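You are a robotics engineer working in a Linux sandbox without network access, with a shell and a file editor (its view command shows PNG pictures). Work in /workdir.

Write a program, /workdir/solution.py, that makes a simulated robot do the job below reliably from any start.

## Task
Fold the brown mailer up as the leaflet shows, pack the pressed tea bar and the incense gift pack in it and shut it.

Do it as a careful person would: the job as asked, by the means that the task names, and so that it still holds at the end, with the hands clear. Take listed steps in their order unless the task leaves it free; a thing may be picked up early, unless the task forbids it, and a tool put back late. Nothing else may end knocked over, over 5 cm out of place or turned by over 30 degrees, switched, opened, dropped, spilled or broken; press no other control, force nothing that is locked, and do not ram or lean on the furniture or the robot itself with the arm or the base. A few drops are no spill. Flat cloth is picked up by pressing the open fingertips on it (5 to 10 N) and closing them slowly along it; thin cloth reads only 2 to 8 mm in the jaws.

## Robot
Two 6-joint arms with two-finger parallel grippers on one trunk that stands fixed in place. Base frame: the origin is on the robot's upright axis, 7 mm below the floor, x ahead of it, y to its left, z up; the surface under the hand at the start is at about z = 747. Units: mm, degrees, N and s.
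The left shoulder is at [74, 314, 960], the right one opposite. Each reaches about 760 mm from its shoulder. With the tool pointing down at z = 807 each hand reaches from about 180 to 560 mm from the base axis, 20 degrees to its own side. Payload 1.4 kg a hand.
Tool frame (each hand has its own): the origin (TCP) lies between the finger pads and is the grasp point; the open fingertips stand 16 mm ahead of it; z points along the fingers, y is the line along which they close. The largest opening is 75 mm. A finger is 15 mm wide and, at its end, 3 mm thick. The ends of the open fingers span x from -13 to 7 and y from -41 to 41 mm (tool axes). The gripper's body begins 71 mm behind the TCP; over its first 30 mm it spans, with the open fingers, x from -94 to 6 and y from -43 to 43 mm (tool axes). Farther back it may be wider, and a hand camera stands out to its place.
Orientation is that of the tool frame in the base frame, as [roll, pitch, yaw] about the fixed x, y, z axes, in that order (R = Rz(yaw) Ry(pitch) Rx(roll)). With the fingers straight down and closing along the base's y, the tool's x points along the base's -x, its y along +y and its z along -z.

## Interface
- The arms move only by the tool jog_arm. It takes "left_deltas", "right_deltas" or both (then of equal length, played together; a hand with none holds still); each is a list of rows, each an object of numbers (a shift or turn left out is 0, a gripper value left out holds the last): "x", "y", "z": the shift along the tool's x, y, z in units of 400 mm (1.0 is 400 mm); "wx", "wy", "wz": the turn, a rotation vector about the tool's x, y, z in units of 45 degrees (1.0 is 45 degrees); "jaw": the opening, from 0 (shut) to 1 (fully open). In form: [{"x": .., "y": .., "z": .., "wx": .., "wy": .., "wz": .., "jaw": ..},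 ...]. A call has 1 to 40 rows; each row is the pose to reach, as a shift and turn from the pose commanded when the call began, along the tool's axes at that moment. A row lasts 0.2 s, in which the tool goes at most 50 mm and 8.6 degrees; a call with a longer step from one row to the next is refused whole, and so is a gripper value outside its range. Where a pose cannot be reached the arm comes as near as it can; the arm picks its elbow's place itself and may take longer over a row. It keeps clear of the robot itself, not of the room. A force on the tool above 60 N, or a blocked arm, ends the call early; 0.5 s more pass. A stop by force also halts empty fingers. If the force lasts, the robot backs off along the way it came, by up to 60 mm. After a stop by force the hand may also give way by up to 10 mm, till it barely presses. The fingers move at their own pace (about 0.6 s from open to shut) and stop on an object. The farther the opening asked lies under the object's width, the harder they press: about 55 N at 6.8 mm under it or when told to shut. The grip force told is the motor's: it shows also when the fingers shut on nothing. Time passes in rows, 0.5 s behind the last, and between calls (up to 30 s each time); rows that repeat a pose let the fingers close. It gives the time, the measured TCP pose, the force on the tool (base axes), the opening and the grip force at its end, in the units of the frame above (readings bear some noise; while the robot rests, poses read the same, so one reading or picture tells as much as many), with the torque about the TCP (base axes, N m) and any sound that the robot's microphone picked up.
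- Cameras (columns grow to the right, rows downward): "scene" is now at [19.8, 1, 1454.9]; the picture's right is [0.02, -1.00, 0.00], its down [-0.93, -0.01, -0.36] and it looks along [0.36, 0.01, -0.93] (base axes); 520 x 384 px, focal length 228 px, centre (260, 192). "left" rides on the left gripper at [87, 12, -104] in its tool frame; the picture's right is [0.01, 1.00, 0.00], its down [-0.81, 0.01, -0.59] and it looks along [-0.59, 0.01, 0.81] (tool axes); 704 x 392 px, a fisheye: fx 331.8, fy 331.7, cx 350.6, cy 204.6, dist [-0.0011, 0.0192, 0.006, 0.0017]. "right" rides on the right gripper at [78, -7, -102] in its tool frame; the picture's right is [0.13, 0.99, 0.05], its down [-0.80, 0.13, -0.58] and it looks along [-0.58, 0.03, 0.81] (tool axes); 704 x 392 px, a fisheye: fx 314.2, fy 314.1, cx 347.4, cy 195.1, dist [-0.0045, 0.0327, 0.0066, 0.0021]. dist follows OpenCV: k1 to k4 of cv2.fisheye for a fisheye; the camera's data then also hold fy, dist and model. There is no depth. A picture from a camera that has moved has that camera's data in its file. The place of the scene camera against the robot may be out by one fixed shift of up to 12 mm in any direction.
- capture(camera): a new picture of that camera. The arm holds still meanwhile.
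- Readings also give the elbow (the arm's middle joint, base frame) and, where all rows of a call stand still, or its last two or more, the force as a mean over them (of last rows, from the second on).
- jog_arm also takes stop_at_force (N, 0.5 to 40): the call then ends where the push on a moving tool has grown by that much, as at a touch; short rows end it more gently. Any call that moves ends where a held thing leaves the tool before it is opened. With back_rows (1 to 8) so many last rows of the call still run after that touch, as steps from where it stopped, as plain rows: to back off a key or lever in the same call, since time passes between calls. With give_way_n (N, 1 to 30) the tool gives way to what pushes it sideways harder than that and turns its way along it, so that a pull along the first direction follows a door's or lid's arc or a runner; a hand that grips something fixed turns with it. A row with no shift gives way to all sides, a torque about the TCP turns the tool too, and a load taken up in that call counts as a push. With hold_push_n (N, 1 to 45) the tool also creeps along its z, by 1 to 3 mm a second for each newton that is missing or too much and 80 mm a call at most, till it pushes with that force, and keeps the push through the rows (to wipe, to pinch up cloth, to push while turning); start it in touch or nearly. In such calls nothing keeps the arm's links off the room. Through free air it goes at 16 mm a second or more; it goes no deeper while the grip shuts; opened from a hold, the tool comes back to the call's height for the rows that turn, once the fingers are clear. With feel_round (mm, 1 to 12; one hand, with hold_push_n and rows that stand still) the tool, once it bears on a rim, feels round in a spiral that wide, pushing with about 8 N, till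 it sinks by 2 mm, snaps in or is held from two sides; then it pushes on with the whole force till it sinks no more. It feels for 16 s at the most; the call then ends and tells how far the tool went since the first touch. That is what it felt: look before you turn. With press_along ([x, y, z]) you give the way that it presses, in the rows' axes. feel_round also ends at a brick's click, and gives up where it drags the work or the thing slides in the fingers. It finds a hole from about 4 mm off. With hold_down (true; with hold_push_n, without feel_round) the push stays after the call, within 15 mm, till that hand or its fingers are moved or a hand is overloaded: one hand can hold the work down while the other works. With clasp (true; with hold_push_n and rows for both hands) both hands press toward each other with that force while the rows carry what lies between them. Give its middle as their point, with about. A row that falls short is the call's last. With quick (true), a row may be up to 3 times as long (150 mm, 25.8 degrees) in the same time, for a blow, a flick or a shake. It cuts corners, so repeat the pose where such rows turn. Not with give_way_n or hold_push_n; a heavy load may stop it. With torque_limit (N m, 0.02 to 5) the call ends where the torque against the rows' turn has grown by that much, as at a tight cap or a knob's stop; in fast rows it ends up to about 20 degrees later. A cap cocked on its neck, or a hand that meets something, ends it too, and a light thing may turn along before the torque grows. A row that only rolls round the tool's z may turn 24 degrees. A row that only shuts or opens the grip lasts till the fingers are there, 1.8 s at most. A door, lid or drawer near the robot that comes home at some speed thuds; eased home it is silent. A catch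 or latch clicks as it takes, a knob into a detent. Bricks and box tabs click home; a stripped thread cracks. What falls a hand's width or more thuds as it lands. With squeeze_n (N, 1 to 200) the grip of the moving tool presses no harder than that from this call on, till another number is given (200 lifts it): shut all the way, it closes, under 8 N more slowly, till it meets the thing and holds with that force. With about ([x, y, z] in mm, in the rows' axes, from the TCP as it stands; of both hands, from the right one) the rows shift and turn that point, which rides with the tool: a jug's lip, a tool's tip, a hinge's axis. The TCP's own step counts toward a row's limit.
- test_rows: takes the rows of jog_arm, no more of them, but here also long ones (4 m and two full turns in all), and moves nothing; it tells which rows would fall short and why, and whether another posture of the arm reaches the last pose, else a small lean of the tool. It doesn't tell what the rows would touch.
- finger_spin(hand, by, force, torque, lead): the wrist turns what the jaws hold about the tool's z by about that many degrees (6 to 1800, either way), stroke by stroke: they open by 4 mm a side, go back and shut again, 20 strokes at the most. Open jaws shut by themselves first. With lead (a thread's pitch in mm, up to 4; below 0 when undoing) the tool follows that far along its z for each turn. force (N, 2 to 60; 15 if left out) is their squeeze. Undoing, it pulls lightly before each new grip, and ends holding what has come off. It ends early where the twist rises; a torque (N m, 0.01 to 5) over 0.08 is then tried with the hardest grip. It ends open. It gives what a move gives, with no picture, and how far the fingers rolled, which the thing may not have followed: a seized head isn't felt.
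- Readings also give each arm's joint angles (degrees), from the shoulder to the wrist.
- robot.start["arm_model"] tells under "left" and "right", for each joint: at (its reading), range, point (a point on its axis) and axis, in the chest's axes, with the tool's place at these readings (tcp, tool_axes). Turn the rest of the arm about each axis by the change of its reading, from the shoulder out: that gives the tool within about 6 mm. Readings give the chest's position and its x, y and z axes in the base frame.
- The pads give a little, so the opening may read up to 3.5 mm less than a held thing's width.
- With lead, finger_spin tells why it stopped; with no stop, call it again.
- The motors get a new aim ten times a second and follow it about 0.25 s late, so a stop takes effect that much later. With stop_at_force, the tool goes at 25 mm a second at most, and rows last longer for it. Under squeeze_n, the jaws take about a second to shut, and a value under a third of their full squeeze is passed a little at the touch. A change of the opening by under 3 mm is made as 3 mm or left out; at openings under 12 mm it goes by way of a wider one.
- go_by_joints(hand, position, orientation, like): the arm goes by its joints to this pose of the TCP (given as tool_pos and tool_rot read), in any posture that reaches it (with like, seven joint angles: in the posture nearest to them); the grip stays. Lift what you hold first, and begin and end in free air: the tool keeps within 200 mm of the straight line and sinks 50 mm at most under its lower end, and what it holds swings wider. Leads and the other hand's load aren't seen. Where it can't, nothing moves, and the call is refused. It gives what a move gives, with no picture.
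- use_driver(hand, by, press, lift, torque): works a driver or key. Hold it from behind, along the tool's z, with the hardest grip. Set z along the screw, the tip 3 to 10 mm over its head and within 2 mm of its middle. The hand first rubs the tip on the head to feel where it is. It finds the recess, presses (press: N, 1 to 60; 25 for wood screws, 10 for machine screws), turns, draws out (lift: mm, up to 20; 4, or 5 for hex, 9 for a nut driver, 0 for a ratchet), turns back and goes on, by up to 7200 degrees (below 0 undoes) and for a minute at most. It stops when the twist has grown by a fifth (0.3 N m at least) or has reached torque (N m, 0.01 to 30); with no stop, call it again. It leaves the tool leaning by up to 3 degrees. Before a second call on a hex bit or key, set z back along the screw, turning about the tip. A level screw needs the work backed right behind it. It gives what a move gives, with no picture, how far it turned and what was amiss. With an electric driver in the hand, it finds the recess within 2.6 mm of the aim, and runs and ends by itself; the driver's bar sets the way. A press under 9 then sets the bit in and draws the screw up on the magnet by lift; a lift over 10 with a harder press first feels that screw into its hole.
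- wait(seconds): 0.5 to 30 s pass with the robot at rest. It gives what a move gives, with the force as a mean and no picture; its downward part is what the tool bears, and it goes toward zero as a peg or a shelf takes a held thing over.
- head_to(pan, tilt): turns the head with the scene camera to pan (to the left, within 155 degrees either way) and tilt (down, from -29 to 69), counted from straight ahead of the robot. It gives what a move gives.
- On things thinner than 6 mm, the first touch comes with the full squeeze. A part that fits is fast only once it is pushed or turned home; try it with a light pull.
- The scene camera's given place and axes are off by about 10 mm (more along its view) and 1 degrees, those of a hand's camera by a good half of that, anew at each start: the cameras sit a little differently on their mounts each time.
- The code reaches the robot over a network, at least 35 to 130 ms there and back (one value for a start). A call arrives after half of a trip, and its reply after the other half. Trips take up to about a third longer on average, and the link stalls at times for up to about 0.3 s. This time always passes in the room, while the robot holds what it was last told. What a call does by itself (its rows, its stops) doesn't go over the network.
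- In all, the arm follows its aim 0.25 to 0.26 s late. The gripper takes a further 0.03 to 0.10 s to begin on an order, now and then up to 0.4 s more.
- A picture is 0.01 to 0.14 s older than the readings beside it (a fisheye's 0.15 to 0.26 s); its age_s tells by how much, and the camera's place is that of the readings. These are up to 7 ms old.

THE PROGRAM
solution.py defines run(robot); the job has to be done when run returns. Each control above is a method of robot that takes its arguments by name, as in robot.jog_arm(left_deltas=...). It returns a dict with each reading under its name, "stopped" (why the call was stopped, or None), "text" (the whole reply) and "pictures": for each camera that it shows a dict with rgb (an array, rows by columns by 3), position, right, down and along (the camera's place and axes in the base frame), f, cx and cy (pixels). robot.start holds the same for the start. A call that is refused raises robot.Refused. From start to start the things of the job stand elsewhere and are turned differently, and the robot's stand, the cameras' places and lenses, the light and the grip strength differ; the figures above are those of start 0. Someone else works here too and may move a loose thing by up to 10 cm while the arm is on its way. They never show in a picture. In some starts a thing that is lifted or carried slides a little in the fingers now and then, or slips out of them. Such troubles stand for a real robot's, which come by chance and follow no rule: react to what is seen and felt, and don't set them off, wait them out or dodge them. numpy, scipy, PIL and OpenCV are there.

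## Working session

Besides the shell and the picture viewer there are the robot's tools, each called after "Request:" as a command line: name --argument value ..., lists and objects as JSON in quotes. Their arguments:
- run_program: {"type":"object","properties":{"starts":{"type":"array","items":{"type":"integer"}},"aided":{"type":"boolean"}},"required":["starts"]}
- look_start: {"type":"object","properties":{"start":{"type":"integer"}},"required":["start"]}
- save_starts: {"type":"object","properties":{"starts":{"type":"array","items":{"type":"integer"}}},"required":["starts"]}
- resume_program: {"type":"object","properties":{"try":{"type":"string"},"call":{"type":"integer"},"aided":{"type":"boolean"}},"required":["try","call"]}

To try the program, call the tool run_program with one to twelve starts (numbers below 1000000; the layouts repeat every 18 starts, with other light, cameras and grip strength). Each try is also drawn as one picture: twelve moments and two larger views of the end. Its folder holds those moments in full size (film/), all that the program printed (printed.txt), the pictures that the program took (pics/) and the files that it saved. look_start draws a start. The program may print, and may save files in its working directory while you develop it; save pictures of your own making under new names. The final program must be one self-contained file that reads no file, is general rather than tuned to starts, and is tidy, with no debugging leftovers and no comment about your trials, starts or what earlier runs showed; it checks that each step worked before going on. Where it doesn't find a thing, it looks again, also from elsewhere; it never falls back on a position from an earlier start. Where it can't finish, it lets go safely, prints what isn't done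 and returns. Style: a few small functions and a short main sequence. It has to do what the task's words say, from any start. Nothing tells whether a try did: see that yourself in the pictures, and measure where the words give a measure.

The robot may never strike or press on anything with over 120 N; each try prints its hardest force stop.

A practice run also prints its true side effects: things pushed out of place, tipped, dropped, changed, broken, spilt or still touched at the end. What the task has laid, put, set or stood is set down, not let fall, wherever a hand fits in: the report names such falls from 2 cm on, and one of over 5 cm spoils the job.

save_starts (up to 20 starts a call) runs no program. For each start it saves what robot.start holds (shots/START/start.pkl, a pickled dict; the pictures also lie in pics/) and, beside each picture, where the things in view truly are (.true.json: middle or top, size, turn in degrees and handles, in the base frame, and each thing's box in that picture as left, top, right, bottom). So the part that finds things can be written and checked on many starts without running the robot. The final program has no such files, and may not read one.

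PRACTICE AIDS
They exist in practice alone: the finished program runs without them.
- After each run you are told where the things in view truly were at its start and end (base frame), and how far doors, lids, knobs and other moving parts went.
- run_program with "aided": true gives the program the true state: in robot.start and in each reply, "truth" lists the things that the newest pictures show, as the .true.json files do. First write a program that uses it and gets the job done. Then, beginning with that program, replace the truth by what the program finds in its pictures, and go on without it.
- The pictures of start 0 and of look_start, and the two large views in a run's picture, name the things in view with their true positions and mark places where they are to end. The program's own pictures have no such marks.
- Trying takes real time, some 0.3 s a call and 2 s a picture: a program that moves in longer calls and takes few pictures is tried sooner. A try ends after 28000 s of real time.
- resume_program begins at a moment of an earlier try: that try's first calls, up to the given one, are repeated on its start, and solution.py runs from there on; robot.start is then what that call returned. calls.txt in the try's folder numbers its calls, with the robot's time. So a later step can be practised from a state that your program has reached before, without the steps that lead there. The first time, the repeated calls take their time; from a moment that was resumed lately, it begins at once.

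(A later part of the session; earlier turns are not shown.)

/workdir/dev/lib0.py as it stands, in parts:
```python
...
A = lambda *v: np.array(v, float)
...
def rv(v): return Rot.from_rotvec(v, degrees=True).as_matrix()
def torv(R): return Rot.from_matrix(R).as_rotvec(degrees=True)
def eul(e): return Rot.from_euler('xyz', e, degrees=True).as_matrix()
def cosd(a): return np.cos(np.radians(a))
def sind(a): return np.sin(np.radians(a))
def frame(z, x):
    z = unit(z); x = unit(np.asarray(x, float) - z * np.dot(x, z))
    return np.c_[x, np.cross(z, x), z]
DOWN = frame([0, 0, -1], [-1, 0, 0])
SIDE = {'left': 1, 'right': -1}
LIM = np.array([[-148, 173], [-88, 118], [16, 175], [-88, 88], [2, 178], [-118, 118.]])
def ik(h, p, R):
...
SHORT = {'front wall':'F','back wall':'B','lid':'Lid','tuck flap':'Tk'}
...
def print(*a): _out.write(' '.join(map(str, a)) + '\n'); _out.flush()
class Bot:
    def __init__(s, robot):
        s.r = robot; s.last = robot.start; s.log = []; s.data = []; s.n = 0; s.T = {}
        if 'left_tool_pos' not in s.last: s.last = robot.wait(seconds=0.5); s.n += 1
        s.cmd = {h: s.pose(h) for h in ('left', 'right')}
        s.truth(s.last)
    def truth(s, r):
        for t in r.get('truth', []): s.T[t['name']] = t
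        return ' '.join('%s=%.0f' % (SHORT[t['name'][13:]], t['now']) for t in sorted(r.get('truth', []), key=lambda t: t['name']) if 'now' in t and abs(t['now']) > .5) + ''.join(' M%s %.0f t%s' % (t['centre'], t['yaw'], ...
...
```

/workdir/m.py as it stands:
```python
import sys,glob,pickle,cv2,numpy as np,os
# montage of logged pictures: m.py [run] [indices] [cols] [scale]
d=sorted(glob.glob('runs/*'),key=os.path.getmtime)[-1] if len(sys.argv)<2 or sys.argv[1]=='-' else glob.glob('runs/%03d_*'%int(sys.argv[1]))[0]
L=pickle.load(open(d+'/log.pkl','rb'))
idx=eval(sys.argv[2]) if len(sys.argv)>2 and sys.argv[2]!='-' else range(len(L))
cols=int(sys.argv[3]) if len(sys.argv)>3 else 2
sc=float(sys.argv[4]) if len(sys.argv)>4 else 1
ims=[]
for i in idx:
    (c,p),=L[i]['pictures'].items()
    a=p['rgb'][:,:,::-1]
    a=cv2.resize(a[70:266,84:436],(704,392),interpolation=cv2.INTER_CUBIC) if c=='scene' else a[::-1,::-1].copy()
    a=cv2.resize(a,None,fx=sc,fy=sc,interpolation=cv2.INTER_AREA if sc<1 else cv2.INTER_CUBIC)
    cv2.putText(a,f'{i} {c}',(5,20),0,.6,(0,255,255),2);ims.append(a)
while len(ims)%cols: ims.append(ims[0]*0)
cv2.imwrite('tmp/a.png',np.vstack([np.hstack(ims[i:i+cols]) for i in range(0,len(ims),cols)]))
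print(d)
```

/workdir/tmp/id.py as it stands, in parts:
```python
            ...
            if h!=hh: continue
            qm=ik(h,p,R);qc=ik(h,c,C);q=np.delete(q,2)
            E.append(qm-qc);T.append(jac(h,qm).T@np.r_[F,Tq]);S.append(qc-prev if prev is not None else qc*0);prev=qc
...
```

```bash
cd /workdir/tmp; sed -i "s/q=np.delete(q,2)/qq=np.delete(q,2)/; s/qm-q)/qm-qq)/" id.py; python3 id.py
```

```text
005_start0 left ikerr [ 0.   -0.07  0.05  0.03  0.02  0.  ]
0 [33.86 -0.04] 0.335 [-0.54 -0.36 -0.31 -0.29 -0.28 -0.26 -0.21 -0.2  -0.19 -0.06  0.01  0.06  0.11  0.21  0.25  0.26  0.29  0.29  0.32  0.33  0.34  0.34]
1 [57.72 -0.07] 1.065 [-1.26 -1.03 -1.03 -0.96 -0.9  -0.85 -0.84 -0.81 -0.79 -0.65  0.49  0.53  0.54  0.61  0.67  0.67  0.7   0.82  0.87  0.87  0.9   1.05]
2 [59.71 -0.11] 0.426 [-0.68 -0.5  -0.4  -0.31 -0.3  -0.27 -0.21 -0.21 -0.14 -0.13  0.65  0.74  0.75  0.79  0.8   0.92  0.94  0.98  0.99  1.04  1.4   1.6 ]
3 [8.71 0.17] 0.515 [-1.37 -0.99 -0.83 -0.76 -0.63 -0.63 -0.6  -0.59 -0.52 -0.52 -0.52 -0.49 -0.46  0.3   0.31  0.31  0.37  0.45  0.51  0.68  0.74  1.11]
4 [11.7  -0.02] 0.119 [-0.64 -0.58 -0.58 -0.57 -0.47 -0.47 -0.44 -0.43 -0.43 -0.33 -0.32 -0.24  0.05  0.22  0.36  0.37  0.46  0.52  0.55  0.57  0.58  0.61]
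5 [ 4.22 -0.01] 0.069 [-0.59 -0.49 -0.49 -0.47 -0.44 -0.43 -0.42 -0.38 -0.37 -0.35 -0.32 -0.17  0.04  0.1   0.27  0.28  0.36  0.4   0.47  0.51  0.53  0.62]
[[  -0.      0.      0.      0.      0.     -0.     -0.29    0.65   -0.4     0.39    0.28   -0.39]
 [  58.     24.      2.    -19.     34.     33.     -0.06   -0.9     0.98   -0.52   -0.58   -0.17]
 [  -0.      1.     -2.      1.      0.     -1.      0.11   -0.65    0.79   -0.63   -0.58    0.27]
 [  -5.    -17.      7.      7.    -49.    -26.      0.25    0.54   -0.31   -0.52    0.57    0.62]
 [  15.      9.     -4.    -34.     12.     83.     -0.2    -0.85    0.75    0.68   -0.24   -0.32]
 [   1.     -2.     -0.      2.      0.      1.     -0.26    0.87    0.74   -0.49   -0.33   -0.49]
 [ -29.     -9.     12.     -2.     -6.      5.      0.32    0.53   -0.13   -0.52    0.58   -0.37]
 [   9.     -3.     11.      6.    -20.     -8.     -0.54    0.49   -0.14   -0.6     0.36    0.36]
 [   1.     -0.     -2.      2.      0.      1.     -0.36    0.7     0.65   -0.46    0.22   -0.38]
 [  -2.     21.    -39.     31.      1.    -31.      0.21   -1.26    1.6    -0.99   -0.57    0.47]
 [  16.    -12.     17.    -40.     26.     42.     -0.31    0.9    -0.68    1.11   -0.44   -0.44]
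 [  -2.      0.     -0.     -0.     -1.     -2.      0.26    0.61   -0.3     0.74    0.37    0.28]
 [ -17.     15.    -14.     23.    -31.     -5.      0.29   -1.03    1.4    -1.37    0.46    0.53]
 [  -5.     -2.     -9.     24.     13.   -114.      0.06    1.05   -0.5     0.45   -0.64    0.1 ]
 [   1.      2.     -5.      3.     -0.      1.     -0.29   -0.79    0.8    -0.59   -0.43   -0.43]
 [  38.     16.      1.      0.     54.     51.     -0.19   -1.03    0.99   -0.83   -0.47   -0.49]
 [ -26.    -13.      6.      1.    -34.     38.      0.33    0.87   -0.4     0.37    0.52   -0.47]
 [   0.     -0.      1.     -1.     -0.      0.      0.01    0.82   -0.21    0.31    0.61   -0.59]
 [  16.     -6.     19.    -41.     13.    -75.     -0.21    0.67   -0.27    0.31    0.05    0.4 ]
 [  -5.      3.     -9.     29.      4.      0.      0.34   -0.84    1.04   -0.63   -0.43    0.04]
 [  -1.      2.     -3.      0.      0.     -1.      0.34   -0.81    0.92   -0.76   -0.47    0.51]
 [   5.      2.    -23.    -11.    -26.     18.     -0.28   -0.96    0.94    0.51    0.55   -0.35]
 [  -6.     -4.     32.     -5.      9.     48.      0.29    0.67   -0.21    0.3    -0.32   -0.42]
 [   0.      5.      2.     -7.      0.      0.      0.21   -0.59   -0.33    0.54   -0.34   -0.29]
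 [   0.      1.      0.     -2.      0.      0.      0.19   -1.14   -0.67    1.28   -0.36   -0.31]
 [   0.      1.      0.     -2.      0.      0.      0.2    -2.46   -0.94    2.88   -0.36   -0.3 ]
 [   0.      1.      0.     -2.      0.      0.      0.05   -3.79   -1.15    4.45   -0.64   -0.34]
 [   2.      2.     -4.      2.      0.      2.     -1.14   -3.82   -0.56    6.31    0.52   -1.55]
 [  -4.      1.     -1.      1.      0.     -4.      0.87   -3.44   -0.56    6.79   -2.28    0.42]
 [  -1.     -4.      9.     -4.      0.     -1.      0.78   -3.01   -2.54    3.52   -3.71    0.46]
 [   4.     -1.      1.     -1.      0.      4.     -1.22   -3.44   -2.61    3.23   -0.21   -1.35]
 [  -2.      2.     -5.      2.      0.     -2.      0.14   -3.85   -1.      4.36   -0.63    0.14]
 [   0.     -9.     -3.     12.      0.      0.     -0.08    0.83    0.5    -0.26   -0.57    0.02]
 [ -60.    -27.      4.     23.      0.    -60.      0.11   -0.54    0.72   -0.46    0.42    0.21]]
005_start0 right ikerr [ 0.01  0.03 -0.08  0.03  0.08  0.  ]
0 [39.78 -0.15] 0.296 [-0.47 -0.32 -0.3  -0.28 -0.24 -0.21 -0.19 -0.18 -0.03  0.06  0.07  0.11  0.19  0.23  0.24  0.24  0.28  0.3   0.3   0.32  0.33  0.36]
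1 [59.44  0.07] 0.964 [-0.84 -0.8  -0.8  -0.77 -0.69 -0.69 -0.69 -0.64 -0.61 -0.6  -0.58 -0.58 -0.55 -0.44 -0.38  0.27  0.61  0.66  0.85  0.85  0.89  0.89]
2 [64.07  0.17] 0.558 [-0.9  -0.72 -0.71 -0.57 -0.52 -0.5  -0.49 -0.41 -0.15 -0.15  0.03  0.08  0.2   0.28  0.33  0.38  0.64  0.65  0.72  0.75  0.79  0.81]
3 [10.34  0.18] 0.522 [-0.56 -0.51 -0.43 -0.36 -0.36 -0.18 -0.18 -0.14 -0.14 -0.14  0.05  0.06  0.1   0.29  0.36  0.41  0.49  0.54  0.61  0.74  0.91  1.11]
4 [ 6.06 -0.02] 0.148 [-0.86 -0.62 -0.56 -0.49 -0.44 -0.42 -0.42 -0.38 -0.28 -0.05  0.07  0.09  0.14  0.27  0.3   0.36  0.37  0.46  0.49  0.53  0.55  0.62]
5 [ 4.14 -0.02] 0.071 [-0.78 -0.67 -0.6  -0.59 -0.34 -0.31 -0.24 -0.24  0.27  0.28  0.36  0.39  0.4   0.44  0.45  0.45  0.48  0.48  0.5   0.53  0.54  0.68]
005_start17 left ikerr [-0.05  0.02 -0.01  0.02  0.04 -0.05]
0 [32.49 -0.05] 0.265 [-0.52 -0.46 -0.43 -0.39 -0.32 -0.31 -0.28 -0.19 -0.18 -0.16 -0.1  -0.05  0.08  0.12  0.15  0.16  0.2   0.21  0.22  0.24  0.3   0.4 ]
1 [46.71 -0.14] 1.104 [-1.28 -1.2  -1.16 -0.86 -0.85 -0.81 -0.77 -0.66 -0.64 -0.64 -0.43  0.32  0.55  0.56  0.66  0.83  0.83  0.92  0.95  1.05  1.22  1.24]
2 [68.87 -0.17] 0.467 [-0.89 -0.87 -0.68 -0.48 -0.48 -0.36 -0.34 -0.2   0.    0.18  0.25  0.29  0.51  0.55  0.62  0.63  0.65  0.69  0.76  0.91  1.19  1.47]
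3 [9.68 0.15] 0.553 [-1.24 -0.97 -0.86 -0.77 -0.7  -0.69 -0.68 -0.47 -0.47 -0.44 -0.39 -0.34 -0.22  0.24  0.33  0.38  0.4   0.46  0.56  0.63  0.73  0.81]
4 [10.18 -0.  ] 0.104 [-0.56 -0.5  -0.49 -0.42 -0.41 -0.41 -0.41 -0.4  -0.39 -0.27 -0.26 -0.04 -0.02  0.24  0.26  0.35  0.38  0.41  0.44  0.45  0.46  0.52]
5 [ 3.39 -0.  ] 0.07 [-0.76 -0.75 -0.6  -0.47 -0.4  -0.39 -0.39 -0.29 -0.23 -0.2  -0.2  -0.16 -0.09 -0.04  0.16  0.16  0.33  0.45  0.45  0.45  0.47  0.49]
005_start17 right ikerr [ 0.02  0.    0.04 -0.07  0.02  0.02]
0 [60.26 -0.08] 0.345 [-0.52 -0.25 -0.21 -0.2  -0.2  -0.16 -0.15 -0.14 -0.07 -0.06 -0.04 -0.02  0.14  0.15  0.18  0.2   0.26  0.26  0.3   0.3   0.32  0.36]
1 [53.87 -0.2 ] 1.37 [-2.06 -1.25 -1.25 -0.86 -0.8  -0.72 -0.69 -0.67 -0.62 -0.55 -0.39 -0.35 -0.32 -0.23  0.46  0.49  0.64  0.67  0.68  1.1   1.17  1.33]
2 [45.12 -0.03] 0.805 [-1.34 -1.33 -0.83 -0.81 -0.71 -0.67 -0.58 -0.5  -0.5  -0.38 -0.36 -0.06  0.21  0.45  0.46  0.56  0.71  0.73  0.86  1.13  1.76  3.18]
3 [5.24 0.15] 0.64 [-1.82 -0.83 -0.75 -0.61 -0.57 -0.49 -0.49 -0.42 -0.35 -0.35 -0.3  -0.27  0.2   0.43  0.53  0.58  0.58  0.64  0.69  0.75  0.93  1.03]
4 [ 9.57 -0.02] 0.118 [-0.7  -0.57 -0.53 -0.53 -0.5  -0.47 -0.36  0.02  0.18  0.18  0.22  0.23  0.24  0.31  0.42  0.47  0.48  0.51  0.51  0.51  0.52  0.52]
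5 [ 1.21 -0.01] 0.075 [-1.01 -0.56 -0.56 -0.55 -0.44 -0.42 -0.4  -0.37 -0.36 -0.34 -0.3  -0.27 -0.22 -0.2   0.2   0.23  0.38  0.4   0.4   0.5   0.52  0.8 ]
```

```bash
cd /workdir; python3 - <<'E'
s=open('dev/lib0.py').read()
head=s[:s.index("class Bot:")]
head+='''
def fk(h, q):
    s = SIDE[h]; Ra = rv(-s * q[0] * Z); ph = q[1] + q[2] + q[3] - 180
    w = A(20, 0, 0) + rv(Y * q[1]) @ A(0, 0, 264) + rv(Y * (q[1] + q[2] - 90)) @ A(245, 0, 60) + rv(Y * ph) @ A(0, 0, -74)
    R = Ra @ Rot.from_euler('YXZ', [ph, s * (q[4] - 90), s * q[5]], degrees=True).as_matrix() @ DOWN
    return A(60, 300 * s, 960) + Ra @ w + R @ A(44, 0, 166.3), R
def jac(h, q):
    p, R = fk(h, q); J = []
    for e in np.eye(6) * 1e-3:
        a, B = fk(h, q + e); J.append((a + B[:, 2] * 12 - p - R[:, 2] * 12) / 1000 / np.radians(1e-3))
    return np.array(J).T
KP = A(80, 80, 80, 10, 10, 10); DEAD = A(.27, .75, .55, .47, .47, .42)
class Bot:
    def __init__(s, robot):
        s.r = robot; s.last = robot.start; s.log = []; s.data = []; s.n = 0; s.T = {}
        if 'left_tool_pos' not in s.last: s.last = robot.wait(seconds=0.5); s.n += 1
        s.cmd = {h: s.pose(h) for h in SIDE}
        s.des = {h: (*s.pose(h), None, A(0, 0, 0)) for h in SIDE}
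        s.way = {h: np.zeros(6) for h in SIDE}
        s.truth(s.last)
    def truth(s, r):
        for t in r.get('truth', []): s.T[t['name']] = t
        return ' '.join('%s=%.0f' % (SHORT[t['name'][13:]], t['now']) for t in sorted(r.get('truth', []), key=lambda t: t['name']) if 'now' in t and abs(t['now']) > .5) + ''.join(' M%s %.0f t%s' % (A(*t['centre']).astype(int), t['yaw'], t['tilt']) for t in r.get('truth', []) if t['name'] == 'brown mailer')
    def pose(s, h): return np.array(s.last[h + '_tool_pos']), eul(s.last[h + '_tool_rot'])
    def show(s, h):
        p, R = s.pose(h); c, C = s.des[h][:2]
        M = getattr(s, 'M', np.eye(3)); O = getattr(s, 'O', 0)
        return '%s %s e%s F%s g%s' % (h[0], (M.T @ (c - O)).round().astype(int), M.T @ (p - c), (M.T @ s.last[h + '_force']).round().astype(int), s.last[h + '_finger_gap'])
    def move(s, speed=30, turn=6, hold=0, **kw):
        tg = {h: kw.pop(h) for h in SIDE if h in kw}
        tg = {h: [(*w, A(0, 0, 0))[:4] for w in (v if isinstance(v, list) else [v])] for h, v in tg.items()}
        rows = {h: [] for h in tg}; cur = dict(s.des); way = dict(s.way)
        for k in range(max(map(len, tg.values()))):
            n = 1
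            for h in tg:
                p, R, j, F = tg[h][min(k, len(tg[h]) - 1)]; c, C, _, G = cur[h]
                n = max(n, int(np.ceil(np.linalg.norm(p - c) / speed)), int(np.ceil(np.linalg.norm(torv(C.T @ R)) / turn + np.linalg.norm(F - G) / 6)))
            for h in tg:
                p, R, j, F = tg[h][min(k, len(tg[h]) - 1)]; c, C, _, G = cur[h]; q0 = ik(h, c, C)
                for i in range(1, n + 1):
                    q = ik(h, c + (p - c) * i / n, C @ rv(torv(C.T @ R) * i / n))
                    if min((q - LIM[:, 0]).min(), (LIM[:, 1] - q).min()) < 0: raise RuntimeError('unreachable %s %s %s' % (h, p, q))
                    way[h] = np.clip(way[h] + (q - q0) / .1, -1, 1); q0 = q
                    rows[h].append((*fk(h, q + way[h] * DEAD + np.degrees(jac(h, q).T @ (G + (F - G) * i / n) / KP)), j))
                cur[h] = p, R, j, F
        s.des = cur; s.way = way
        for h in tg: rows[h] += rows[h][-1:] * hold
        for k in range(0, len(rows[h]), 40):
            for h in tg:
                c, C = s.cmd[h]; out = []
                for p, R, j in rows[h][k:k + 40]:
                    row = dict(zip(('x', 'y', 'z', 'wx', 'wy', 'wz'), map(float, np.r_[C.T @ (p - c) / 400, torv(C.T @ R) / 45])))
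                    if j is not None: row['jaw'] = j / 75
                    out.append(row)
                kw[h + '_deltas'] = out; s.cmd[h] = p, R
            s.last = s.r.jog_arm(**kw); s.n += 1
        ex = [l for l in s.last['text'].split('\\n') if not l.startswith(('left_','right_','left joints','right joints','chest','head','clock'))]
        print(s.n, *[s.show(h) for h in tg], '|', s.truth(s.last), *ex)
        return s.last
    def snap(s, cam):
        r = s.r.capture(camera=cam); s.n += 1
        print(s.n, 'snap', len(s.log), cam, s.truth(r))
        s.log.append(dict(r, state={k: v for k, v in s.last.items() if k != 'pictures'})); pickle.dump(s.log, open('log.pkl', 'wb'))
        return r
    def mailer(s):
        m = s.T['brown mailer']; s.O = A(*m['centre'][:2], m['foot_top_z'][0]); s.M = rv(Z * m['yaw'])
    def W(s, *p): return s.O + s.M @ A(*p)
'''
open('dev/lib1.py','w').write(head)
E
cat > dev/e4.py <<'E'
def run(robot):
    b = Bot(robot); b.mailer(); W = b.W; M = b.M
    park = {h:(A(300,300*SIDE[h],950),DOWN,75) for h in SIDE}
    b.move(**park); b.snap('scene')
    RL = M@frame([.5,0,-.87],[-1,-.5,0])
    tip = lambda p,R,y=0: p-R@A(0,y,16)
    def RR(th): return M@frame([0,sind(th),-cosd(th)],[1,0,0])
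    R = RR(20); g = 40; ty = g/2*np.sign(-R[2,1])
    b.move(left=(tip(W(-70,30,60),RL),RL,0), right=(tip(W(50,-124,30),R,ty),R,g))
    b.move(left=(tip(W(-70,30,3),RL),RL,0,A(0,0,-14)), right=(tip(W(50,-124,-4),R,ty),R,g), speed=10)
    p,Rm = b.pose('right'); z0 = (p+Rm@A(0,ty,16)-b.O)[2]; print('z0',z0)
    b.snap('right')
    b.move(right=(tip(W(50,-124,z0+.3),R,ty),R,g))
    for v in (-120,-116,-112,-108): b.move(right=(tip(W(50,v,z0),R,ty),R,g),speed=2)
    b.snap('right')
    def arc(a,f=4,r=59,dz=0): 
        d = A(0,-cosd(a),sind(a)); return (tip(W(*(A(50,-54,z0+dz)+r*d)),R,ty),R,g,M@(-f*d))
    for a in (0,3,6,10,15,20,30,45): b.move(right=arc(a),speed=3)
    b.snap('right'); b.snap('left')
    b.move(right=arc(45,0,80)); b.move(right=arc(45,0,80),hold=10)
    b.snap('right')
    b.move(right=[arc(8,0,80),arc(8,0,45)],speed=10)
    for a in (30,60,90): b.move(right=[arc(a-15,0,45),arc(a,0,45)],speed=10)
    b.snap('right')
    b.move(right=arc(30,0,80)); b.move(right=arc(30,0,80),hold=10)
    b.snap('right')
E
cat dev/lib1.py dev/e4.py > solution.py; cat > o <<'E'
#!/bin/bash
d=$(ls -dt /workdir/runs/* | head -1); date; echo $d; cat $d/out.txt | tail -n ${1:-80}; tail -5 $d/printed.txt
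E
chmod +x o
```

```text
(no output)
```

Request:
run_program --starts '[17]' --aided true

```text
start 17: the program ran to its end; ended at 37 s after 32 calls; force stops 0; side effects: gift mailer is still touched; picture: runs/006_start17/film.png
truly, at the start (base frame, mm): brown mailer middle [395.0, 37.0, 735.0], turned -88.0 degrees; pressed tea bar middle [402.0, 321.0, 743.0], turned -76.0 degrees; brown mailer inside top [399.0, 37.0, 736.0], turned -88.0 degrees; incense gift pack middle [464.0, -356.0, 742.0], turned -45.0 degrees; brown mailer right inner wall middle [402.0, -156.0, 735.0], turned to 0.0 degrees (shut 90.0, open 0.0); brown mailer left outer wall middle [391.0, 165.0, 735.0], turned to -0.0 degrees (shut 90.0, open 0.0); brown mailer right wall top middle [401.0, -124.0, 735.0], turned to 0.0 degrees (shut 90.0, open 0.0); brown mailer left wall top middle [390.0, 198.0, 735.0], turned to 0.0 degrees (shut 90.0, open 0.0); brown mailer left front ear middle [309.0, 153.0, 735.0], turned to -0.0 degrees (shut 90.0, open 0.0); brown mailer right outer wall middle [400.0, -91.0, 735.0], turned to -0.0 degrees (shut 90.0, open 0.0); brown mailer left inner wall middle [388.0, 230.0, 735.0], turned to 0.0 degrees (shut 90.0, open 0.0); brown mailer right front ear middle [317.0, -84.0, 735.0], turned to -0.0 degrees (shut 90.0, open 0.0); brown mailer left back ear middle [473.0, 158.0, 735.0], turned to 0.0 degrees (shut 90.0, open 0.0); brown mailer right back ear middle [482.0, -79.0, 735.0], turned to 0.0 degrees (shut 90.0, open 0.0); brown mailer front wall middle [312.0, 34.0, 735.0], turned to 0.0 degrees (shut 90.0, open 0.0); brown mailer back wall middle [479.0, 40.0, 735.0], turned to -0.0 degrees (shut 90.0, open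 0.0)
truly, at the end (base frame, mm): brown mailer middle [402.0, 35.0, 735.0], turned -84.0 degrees; pressed tea bar middle [402.0, 321.0, 743.0], turned -76.0 degrees; brown mailer inside top [406.0, 36.0, 736.0], turned -84.0 degrees; incense gift pack middle [464.0, -356.0, 742.0], turned -45.0 degrees; brown mailer left outer wall middle [389.0, 163.0, 735.0], turned to 0.0 degrees (shut 90.0, open 0.0); brown mailer left wall top middle [386.0, 195.0, 735.0], turned to -0.0 degrees (shut 90.0, open 0.0); brown mailer left back ear middle [472.0, 161.0, 735.0], turned to 0.0 degrees (shut 90.0, open 0.0); brown mailer front wall middle [319.0, 27.0, 735.0], turned to 0.0 degrees (shut 90.0, open 0.0); brown mailer right front ear middle [332.0, -91.0, 735.0], turned to 0.0 degrees (shut 90.0, open 0.0); brown mailer left inner wall middle [383.0, 227.0, 735.0], turned to -0.0 degrees (shut 90.0, open 0.0); brown mailer left front ear middle [308.0, 145.0, 735.0], turned to 0.0 degrees (shut 90.0, open 0.0); brown mailer back wall middle [485.0, 44.0, 735.0], turned to 0.0 degrees (shut 90.0, open 0.0); brown mailer right outer wall middle [414.0, -92.0, 735.0], turned to -0.0 degrees (shut 90.0, open 0.0); brown mailer left lid wing middle [556.0, 160.0, 735.0], turned to 0.0 degrees (shut 90.0, open 0.0); brown mailer right wall top middle [418.0, -125.0, 735.0], turned to 0.0 degrees (shut 90.0, open 0.0); brown mailer lid middle [566.0, 52.0, 735.0], turned to -0.0 degrees (shut 90.0, open 0.0)
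truly, parts that move: brown mailer right inner wall turns from 90 (shut) to 0 (open) degrees: 0 at the start, 0 to 0 on the way, 0 at the end; brown mailer left outer wall turns from 90 (shut) to 0 (open) degrees: -0 at the start, -0 to -0 on the way, 0 at the end; brown mailer right wall top turns from 90 (shut) to 0 (open) degrees: 0 at the start, 0 to 0 on the way, 0 at the end; brown mailer left wall top turns from 90 (shut) to 0 (open) degrees: 0 at the start, 0 to 0 on the way, -0 at the end; brown mailer left front ear turns from 90 (shut) to 0 (open) degrees: -0 at the start, -0 to -0 on the way, 0 at the end; brown mailer right outer wall turns from 90 (shut) to 0 (open) degrees: -0 at the start, -0 to -0 on the way, -0 at the end; brown mailer left inner wall turns from 90 (shut) to 0 (open) degrees: 0 at the start, 0 to 0 on the way, -0 at the end; brown mailer right front ear turns from 90 (shut) to 0 (open) degrees: -0 at the start, -0 to -0 on the way, 0 at the end
```

```bash
cd /workdir; ./o; python3 m.py - "range(1,7)" 2 0.9
```

```text
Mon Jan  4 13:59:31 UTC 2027
/workdir/runs/006_start17
1 l [-266  -86  217] e[-2.8 -0.4  1.7] F[1 3 1] g74.9 r [ 333 -107  217] e[ 2.8 -0.2 -1.3] F[0 2 1] g74.9 |  M[395  37 735] -88 t0
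2 snap 0 scene  M[395  37 735] -88 t0
3 l [-78  30  74] e[-0.3 -0.5  0.4] F[0 0 0] g0.0 r [  50 -111   52] e[-0.2 -0.9  0.1] F[ 3 -1  0] g40.1 |  M[395  37 735] -88 t0
4 l [-78  30  17] e[-12.4 -16.7  -0.4] F[-3 -2 20] g0.0 r [  50 -111   18] e[ 0.3 -1.5  8. ] F[ 1 -2  6] g40.1 |  M[395  37 735] -88 t0
z0 3.9786818759544076
5 snap 1 right  M[395  37 735] -88 t0
6 r [  50 -111   26] e[ 1.7 -1.4  1. ] F[1 0 0] g40.1 |  M[395  37 735] -88 t0
7 r [  50 -107   26] e[ 2.5 -0.   0.4] F[ 2 -1  1] g40.1 |  M[395  37 735] -88 t0
8 r [  50 -103   26] e[ 2.2 -2.6  0.1] F[ 1 -2  1] g40.1 |  M[395  37 735] -88 t0
9 r [ 50 -99  26] e[ 2.2 -5.8  0.1] F[ 2 -3  3] g40.1 |  M[395  37 735] -88 t0
10 r [ 50 -95  26] e[ 2.2 -8.8  0. ] F[ 2 -4  2] g40.1 |  M[396  37 735] -88 t0
11 snap 2 right  M[396  37 735] -88 t0
12 r [  50 -100   26] e[0.6 3.6 2.9] F[-2  0 -2] g40.3 |  M[401  36 735] -85 t0
13 r [  50 -100   29] e[-0.9  4.6  0.6] F[-1 -3  0] g40.1 |  M[402  35 735] -84 t0
14 r [ 50 -99  32] e[-4.5 12.5  5.5] F[0 0 0] g40.1 |  M[402  35 735] -84 t0
15 r [ 50 -99  36] e[-5.5 15.1  5.3] F[ 0  0 -2] g40.1 |  M[402  35 735] -84 t0
16 r [ 50 -98  41] e[-5.  16.7  4.4] F[ 1 -2 -1] g40.1 |  M[402  35 735] -84 t0
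17 r [ 50 -96  46] e[-4.9 15.7  3.2] F[0 0 0] g40.1 |  M[402  35 735] -84 t0
18 r [ 50 -92  55] e[-2.4 13.6  1.2] F[0 1 0] g40.1 |  M[402  35 735] -84 t0
19 r [ 50 -82  68] e[-1.7  8.7 -1. ] F[0 0 0] g40.1 |  M[402  35 735] -84 t0
20 snap 3 right  M[402  35 735] -84 t0
21 snap 4 left  M[402  35 735] -84 t0
22 r [ 50 -97  82] e[-0.5  0.6 -1.4] F[-1  1 -1] g40.1 |  M[402  35 735] -84 t0
23 r [ 50 -97  82] e[ 1.6 -1.  -2.5] F[-1  1  0] g40.1 |  M[402  35 735] -84 t0
24 snap 5 right  M[402  35 735] -84 t0
25 r [ 50 -85  32] e[ 0.8 -0.4 -1.5] F[ 1 -2  1] g40.1 |  M[402  35 735] -84 t0
26 r [ 50 -80  48] e[ 0.1  0.3 -1.1] F[ 0 -1 -1] g40.1 |  M[402  35 735] -84 t0
27 r [ 50 -63  65] e[-0.5  0.3 -0.3] F[ 0  0 -2] g40.1 |  M[402  35 735] -84 t0
28 r [ 50 -41  71] e[ 0.5 -0.8 -2. ] F[ 2 -2  0] g40.1 |  M[402  35 735] -84 t0
29 snap 6 right  M[402  35 735] -84 t0
30 r [  50 -110   66] e[ 2.9  0.9 -1.2] F[-2  0 -1] g40.1 |  M[402  35 735] -84 t0
31 r [  50 -110   66] e[ 2.1  0.1 -1.5] F[-1  2 -1] g40.1 |  M[402  35 735] -84 t0
32 snap 7 right  M[402  35 735] -84 t0
runs/006_start17
```

View /workdir/tmp/a.png

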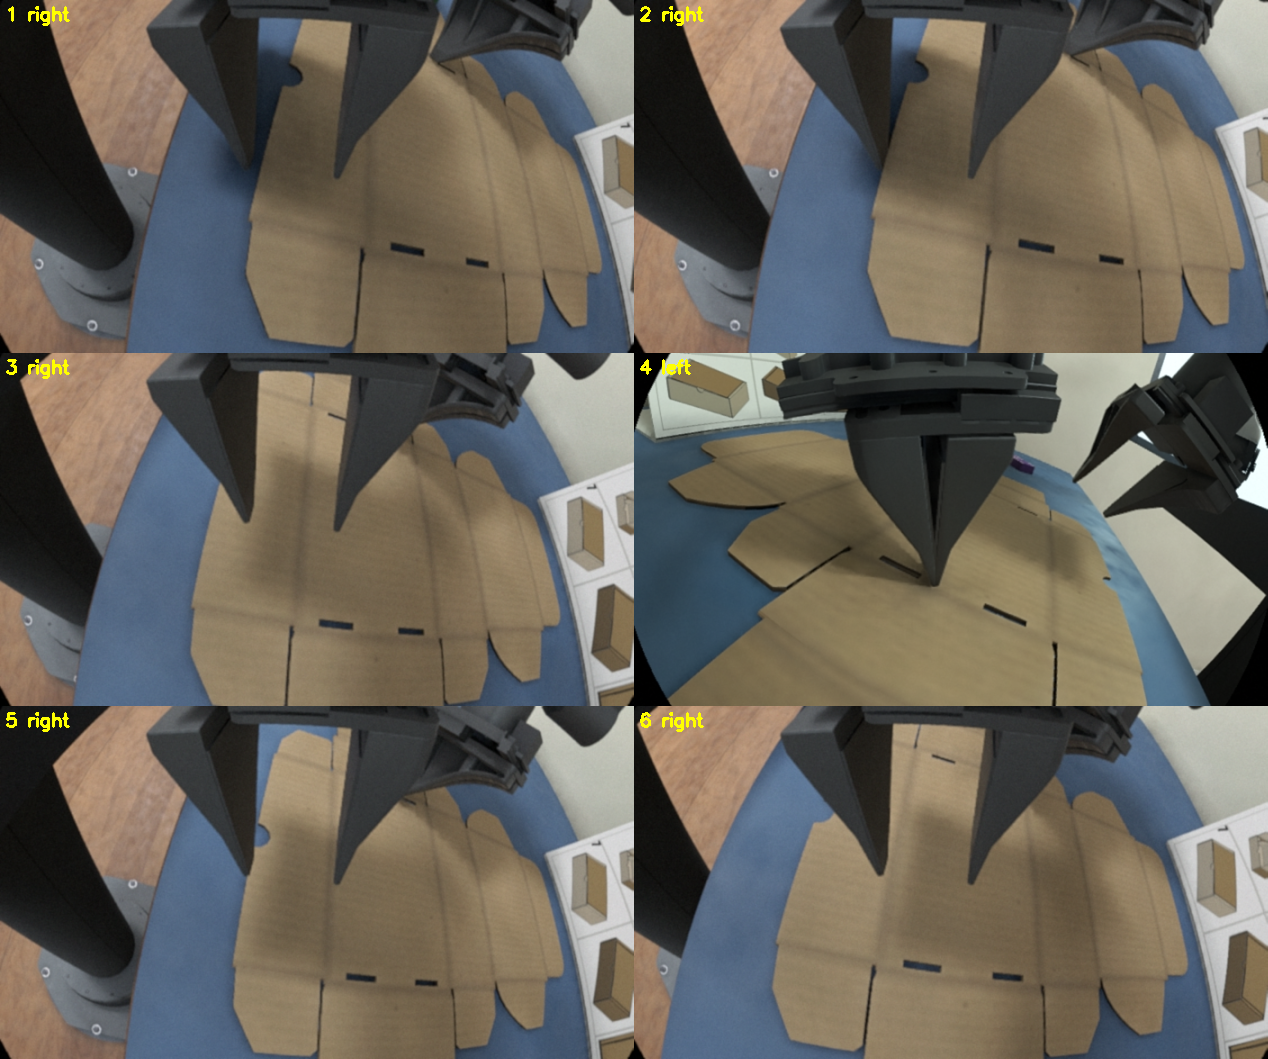

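```bash
cd /workdir; cat > dev/e4.py <<'E'
def run(robot):
    b = Bot(robot); b.mailer(); W = b.W; M = b.M
    park = {h:(A(300,300*SIDE[h],950),DOWN,75) for h in SIDE}
    b.move(**park); b.snap('scene')
    RL = M@frame([.5,0,-.87],[-1,0,0])
    tip = lambda p,R,y=0: p-R@A(0,y,16)
    def RR(th): return M@frame([0,sind(th),-cosd(th)],[1,0,0])
    R = RR(20); g = 30; ty = g/2*np.sign(-R[2,1]); U=30
    b.move(left=(tip(W(20,15,60),RL),RL,60), right=(tip(W(U,-124,30),R,ty),R,g))
    b.move(left=(tip(W(20,15,0),RL),RL,60), right=(tip(W(U,-124,-4),R,ty),R,g), speed=10)
    p,Rm = b.pose('right'); z0 = (p+Rm@A(0,ty,16)-b.O)[2]; print('z0',z0)
    b.move(left=(tip(W(20,15,0),RL),RL,60,A(0,0,-14)),right=(tip(W(U,-124,z0+.3),R,ty),R,g))
    b.move(right=(tip(W(U,-112,z0),R,ty),R,g),speed=2)
    b.snap('right')
    def arc(a,f=4,r=59,dz=0): 
        d = A(0,-cosd(a),sind(a)); return (tip(W(*(A(U,-54,z0+dz)+r*d)),R,ty),R,g,M@(-f*d))
    for a in (-3,0,3,6,10,15,20,30,45): b.move(right=arc(a,5),speed=3)
    b.snap('right'); b.snap('left')
    b.move(right=arc(45,0,80)); b.move(right=arc(45,0,80),hold=10)
    b.snap('right')
    b.move(right=[arc(8,0,80),arc(8,0,45)],speed=10)
    for a in (30,60,90): b.move(right=[arc(a-15,0,45),arc(a,0,45)],speed=10)
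    b.snap('right')
    b.move(right=arc(30,0,80)); b.move(right=arc(30,0,80),hold=10)
    b.snap('right')
E
cat dev/lib1.py dev/e4.py > solution.py
```

```text
(no output)
```

Request:
run_program --starts '[17]' --aided true

```text
start 17: the program ran to its end; ended at 34 s after 29 calls; force stops 0; side effects: gift mailer is still touched; picture: runs/007_start17/film.png
truly, at the start (base frame, mm): brown mailer middle [395.0, 37.0, 735.0], turned -88.0 degrees; pressed tea bar middle [402.0, 321.0, 743.0], turned -76.0 degrees; brown mailer inside top [399.0, 37.0, 736.0], turned -88.0 degrees; incense gift pack middle [464.0, -356.0, 742.0], turned -45.0 degrees; brown mailer right inner wall middle [402.0, -156.0, 735.0], turned to 0.0 degrees (shut 90.0, open 0.0); brown mailer left outer wall middle [391.0, 165.0, 735.0], turned to -0.0 degrees (shut 90.0, open 0.0); brown mailer right wall top middle [401.0, -124.0, 735.0], turned to 0.0 degrees (shut 90.0, open 0.0); brown mailer left wall top middle [390.0, 198.0, 735.0], turned to 0.0 degrees (shut 90.0, open 0.0); brown mailer left front ear middle [309.0, 153.0, 735.0], turned to -0.0 degrees (shut 90.0, open 0.0); brown mailer right outer wall middle [400.0, -91.0, 735.0], turned to -0.0 degrees (shut 90.0, open 0.0); brown mailer left inner wall middle [388.0, 230.0, 735.0], turned to 0.0 degrees (shut 90.0, open 0.0); brown mailer right front ear middle [317.0, -84.0, 735.0], turned to -0.0 degrees (shut 90.0, open 0.0); brown mailer left back ear middle [473.0, 158.0, 735.0], turned to 0.0 degrees (shut 90.0, open 0.0); brown mailer right back ear middle [482.0, -79.0, 735.0], turned to 0.0 degrees (shut 90.0, open 0.0); brown mailer front wall middle [312.0, 34.0, 735.0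], turned to 0.0 degrees (shut 90.0, open 0.0); brown mailer back wall middle [479.0, 40.0, 735.0], turned to -0.0 degrees (shut 90.0, open 0.0)
truly, at the end (base frame, mm): brown mailer middle [397.0, 36.0, 735.0], turned -87.0 degrees; pressed tea bar middle [402.0, 321.0, 743.0], turned -76.0 degrees; brown mailer inside top [401.0, 37.0, 736.0], turned -87.0 degrees; incense gift pack middle [464.0, -356.0, 742.0], turned -45.0 degrees; brown mailer back wall middle [481.0, 40.0, 735.0], turned to 0.0 degrees (shut 90.0, open 0.0); brown mailer front wall middle [314.0, 33.0, 735.0], turned to 1.0 degrees (shut 90.0, open 0.0); brown mailer right front ear middle [320.0, -86.0, 735.0], turned to 0.0 degrees (shut 90.0, open 0.0); brown mailer right outer wall middle [403.0, -91.0, 735.0], turned to 0.0 degrees (shut 90.0, open 0.0); brown mailer left outer wall middle [391.0, 164.0, 735.0], turned to 0.0 degrees (shut 90.0, open 0.0); brown mailer right back ear middle [484.0, -78.0, 735.0], turned to 0.0 degrees (shut 90.0, open 0.0); brown mailer left back ear middle [474.0, 159.0, 735.0], turned to 0.0 degrees (shut 90.0, open 0.0); brown mailer lid middle [562.0, 44.0, 735.0], turned to -0.0 degrees (shut 90.0, open 0.0); brown mailer left front ear middle [310.0, 151.0, 735.0], turned to 0.0 degrees (shut 90.0, open 0.0); brown mailer right wall top middle [404.0, -124.0, 735.0], turned to -0.0 degrees (shut 90.0, open 0.0); brown mailer left wall top middle [390.0, 197.0, 735.0], turned to -0.0 degrees (shut 90.0, open 0.0); brown mailer right lid wing middle [568.0, -65.0, 735.0], turned to 0.0 degrees (shut 90.0, open 0.0)
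truly, parts that move: brown mailer right inner wall turns from 90 (shut) to 0 (open) degrees: 0 at the start, 0 to 0 on the way, -0 at the end; brown mailer left outer wall turns from 90 (shut) to 0 (open) degrees: -0 at the start, -0 to 0.1 on the way, 0 at the end; brown mailer right wall top turns from 90 (shut) to 0 (open) degrees: 0 at the start, 0 to 0 on the way, -0 at the end; brown mailer left wall top turns from 90 (shut) to 0 (open) degrees: 0 at the start, 0 to 0 on the way, -0 at the end; brown mailer left front ear turns from 90 (shut) to 0 (open) degrees: -0 at the start, -0 to -0 on the way, 0 at the end; brown mailer right outer wall turns from 90 (shut) to 0 (open) degrees: -0 at the start, -0 to -0 on the way, 0 at the end; brown mailer left inner wall turns from 90 (shut) to 0 (open) degrees: 0 at the start, 0 to 0 on the way, 0 at the end; brown mailer right front ear turns from 90 (shut) to 0 (open) degrees: -0 at the start, -0 to -0 on the way, 0 at the end
```

```bash
cd /workdir; ./o; python3 m.py - "range(1,7)" 3 0.7
```

```text
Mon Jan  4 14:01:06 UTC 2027
/workdir/runs/007_start17
1 l [-266  -86  217] e[-2.8 -0.4  1.7] F[1 3 1] g74.9 r [ 333 -107  217] e[ 2.8 -0.2 -1.3] F[0 2 1] g74.9 |  M[395  37 735] -88 t0
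2 snap 0 scene  M[395  37 735] -88 t0
3 l [12 15 74] e[-0.5 -1.6  1.2] F[0 0 0] g60.0 r [  30 -115   50] e[ 0.1 -1.7 -0.1] F[ 2 -1  0] g30.5 |  M[395  37 735] -88 t0
4 l [12 15 14] e[ 0.6 -1.5 11.3] F[-2 -3  8] g59.8 r [  30 -115   16] e[ 0.3 -0.9  8.4] F[ 3 -2  7] g30.5 |  M[395  37 735] -88 t0
z0 4.37503067648754
5 l [12 15 14] e[-1.6 -2.2  8. ] F[-3 -4 21] g59.5 r [  30 -115   25] e[ 0.2 -0.7  2.3] F[0 0 0] g30.5 |  M[395  37 735] -88 t0
6 r [  30 -103   25] e[ 1.9 -5.9  0.1] F[ 2 -3  2] g30.7 |  M[395  37 735] -88 t0
7 snap 1 right  M[395  37 735] -88 t0
8 r [  30 -104   21] e[ 1.3 -2.8  3.7] F[-1 -6  5] g31.0 |  M[396  37 735] -88 t0
9 r [  30 -104   25] e[ 1.3 -2.2  1.4] F[ 0 -5  2] g31.0 |  M[396  37 735] -88 t0
10 r [  30 -104   28] e[ 1.1 -2.2 -1.5] F[ 0 -5  1] g31.0 |  M[396  37 735] -88 t0
11 r [  30 -104   31] e[ 1.2 -2.2 -4.4] F[ 0 -6 -2] g30.7 |  M[396  37 735] -88 t0
12 r [  30 -103   35] e[ 1.8 -2.6 -5.9] F[ 0 -5 -2] g31.0 | F=2 M[396  37 735] -88 t0
13 r [  30 -102   40] e[-0.9 15.1  3.8] F[ 0  0 -1] g30.5 | F=1 M[397  37 735] -87 t0
14 r [  30 -101   45] e[-5.2 18.3  3.7] F[ 0  0 -1] g30.5 | F=1 M[397  37 735] -87 t0
15 r [ 30 -96  54] e[-3.7 16.5  2.2] F[ 1 -1 -1] g30.5 | F=1 M[397  37 735] -87 t0
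16 r [ 30 -87  66] e[-3.7  8.4 -9.4] F[0 0 0] g30.5 | F=1 M[397  37 735] -87 t0 right hand out of reach, approached as far as the arm can: row 4 (row 4: the arm would meet the other arm; short by 4.0 mm and 1.0 degrees)
17 snap 2 right F=1 M[397  37 735] -87 t0
18 snap 3 left F=1 M[397  37 735] -87 t0
19 r [  30 -102   81] e[-0.   0.4 -7.5] F[-2  2  0] g30.5 | F=1 M[397  37 735] -87 t0
20 r [  30 -102   81] e[-0.1  0.2 -7.6] F[-1  0  0] g30.5 | F=1 M[397  37 735] -87 t0
21 snap 4 right F=1 M[397  37 735] -87 t0
22 r [ 30 -90  31] e[ -3.  -16.3  -6.2] F[ 1 -6  5] g30.7 | F=1 M[397  37 735] -87 t0
23 r [ 30 -84  47] e[  2.5 -10.8 -13.9] F[ 1  0 -1] g30.5 | F=1 M[397  36 735] -87 t0
24 r [ 30 -68  64] e[ -3.5 -15.9 -18.8] F[-1  0 -1] g30.5 | F=1 M[397  36 735] -87 t0 right hand out of reach, approached as far as the arm can: row 2 (row 2: the arm would meet the other arm; short by 4.0 mm and 0.0 degrees)
25 r [ 30 -45  70] e[ -3.4 -38.2 -24.9] F[ 0  0 -1] g30.5 | F=1 M[397  36 735] -87 t0 right hand out of reach, approached as far as the arm can: row 1 (row 1: the arm would meet the other arm; short by 8.0 mm and 1.0 degrees)
26 snap 5 right F=1 M[397  36 735] -87 t0
27 r [  30 -115   65] e[ -4.4 -34.8 -19. ] F[-2  1 -2] g30.5 | F=1 M[397  36 735] -87 t0
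28 r [  30 -115   65] e[ -4.6 -35.1 -19.1] F[-2  0 -1] g30.5 | F=1 M[397  36 735] -87 t0
29 snap 6 right F=1 M[397  36 735] -87 t0
runs/007_start17
```

View /workdir/tmp/a.png

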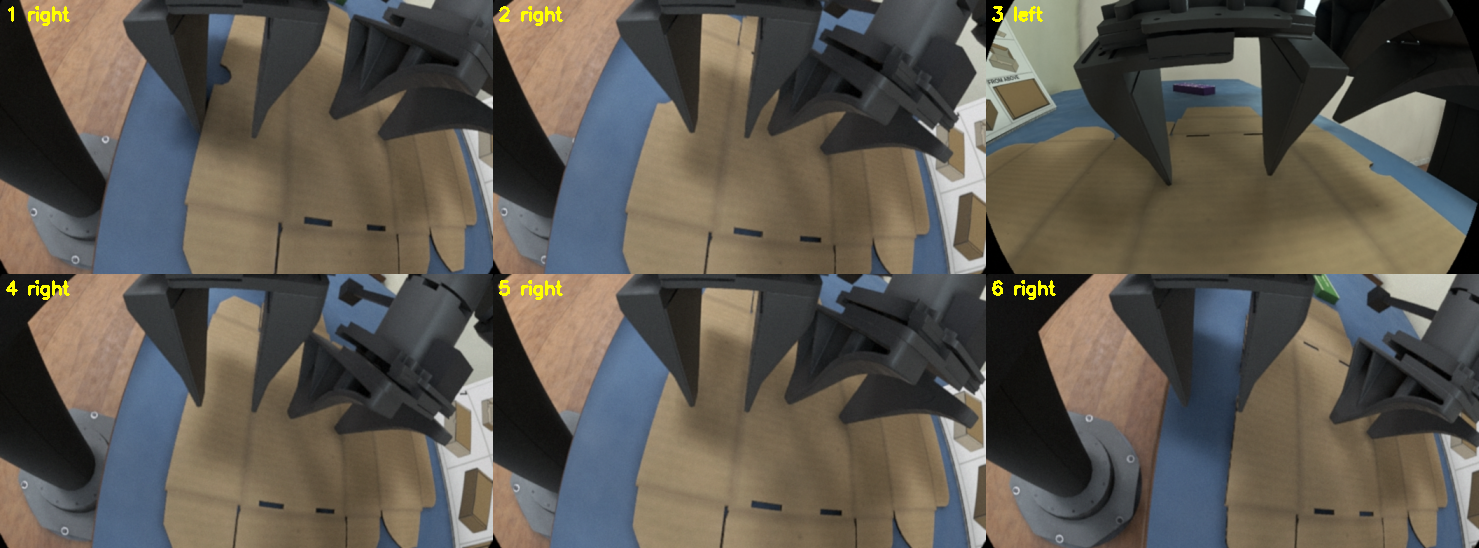

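```bash
cd /workdir; cat > dev/e5.py <<'E'
def run(robot):
    b = Bot(robot); b.mailer(); W = b.W; M = b.M
    park = {h:(A(300,300*SIDE[h],950),DOWN,75) for h in SIDE}
    b.move(**park); b.snap('scene')
    RL = M@DOWN@rv(Z*-90) if 0 else M@frame([0,0,-1],[0,-1,0])
    tip = lambda p,R,y=0: p-R@A(0,y,16)
    b.move(left=(tip(W(-50,0,60),RL),RL,60))
    b.move(left=(tip(W(-50,0,0),RL),RL,60), speed=10)
    b.move(left=(tip(W(-50,0,0),RL),RL,60,A(0,0,-22)))
    for th,N in ((20,6),(20,12),(45,6),(45,12),(65,6),(65,12),(8,10)):
        b.mailer(); print('---',th,N)
        R = M@frame([-sind(th),0,-cosd(th)],[0,-1,0]); g=40; ty = g/2*np.sign(-R[2,1])
        b.move(right=(tip(W(232,0,30),R,ty),R,g))
        b.move(right=(tip(W(232,0,-4),R,ty),R,g), speed=10)
        p,Rm = b.pose('right'); z0 = (p+Rm@A(0,ty,16)-b.O)[2]; print('z0',z0)
        def arc(a,f=4,r=123,dz=0): 
            d = A(cosd(a),0,sind(a)); return (tip(W(*(A(98,0,z0+dz)+r*d)),R,ty),R,g,M@(-f*d))
        b.move(right=[arc(0,0,134),arc(0,0,119,-1),arc(0,N,123,-2)],speed=3)
        for a in (5,10,20): b.move(right=arc(a,N),speed=5)
        b.snap('right')
        if b.T['brown mailer right outer wall']['now']>8:
            b.move(right=arc(20,0,150)); b.move(right=arc(20,0,150),hold=8)
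            R0=M@frame([0,0,-1],[0,-1,0])
            b.move(right=[(W(240,0,100),R0,0),(W(205,0,100),R0,0),(W(205,0,14),R0,0),(W(205,0,14),R0,0),(W(205,0,60),R0,0)])
E
cat dev/lib1.py dev/e5.py > solution.py
```

```text
(no output)
```

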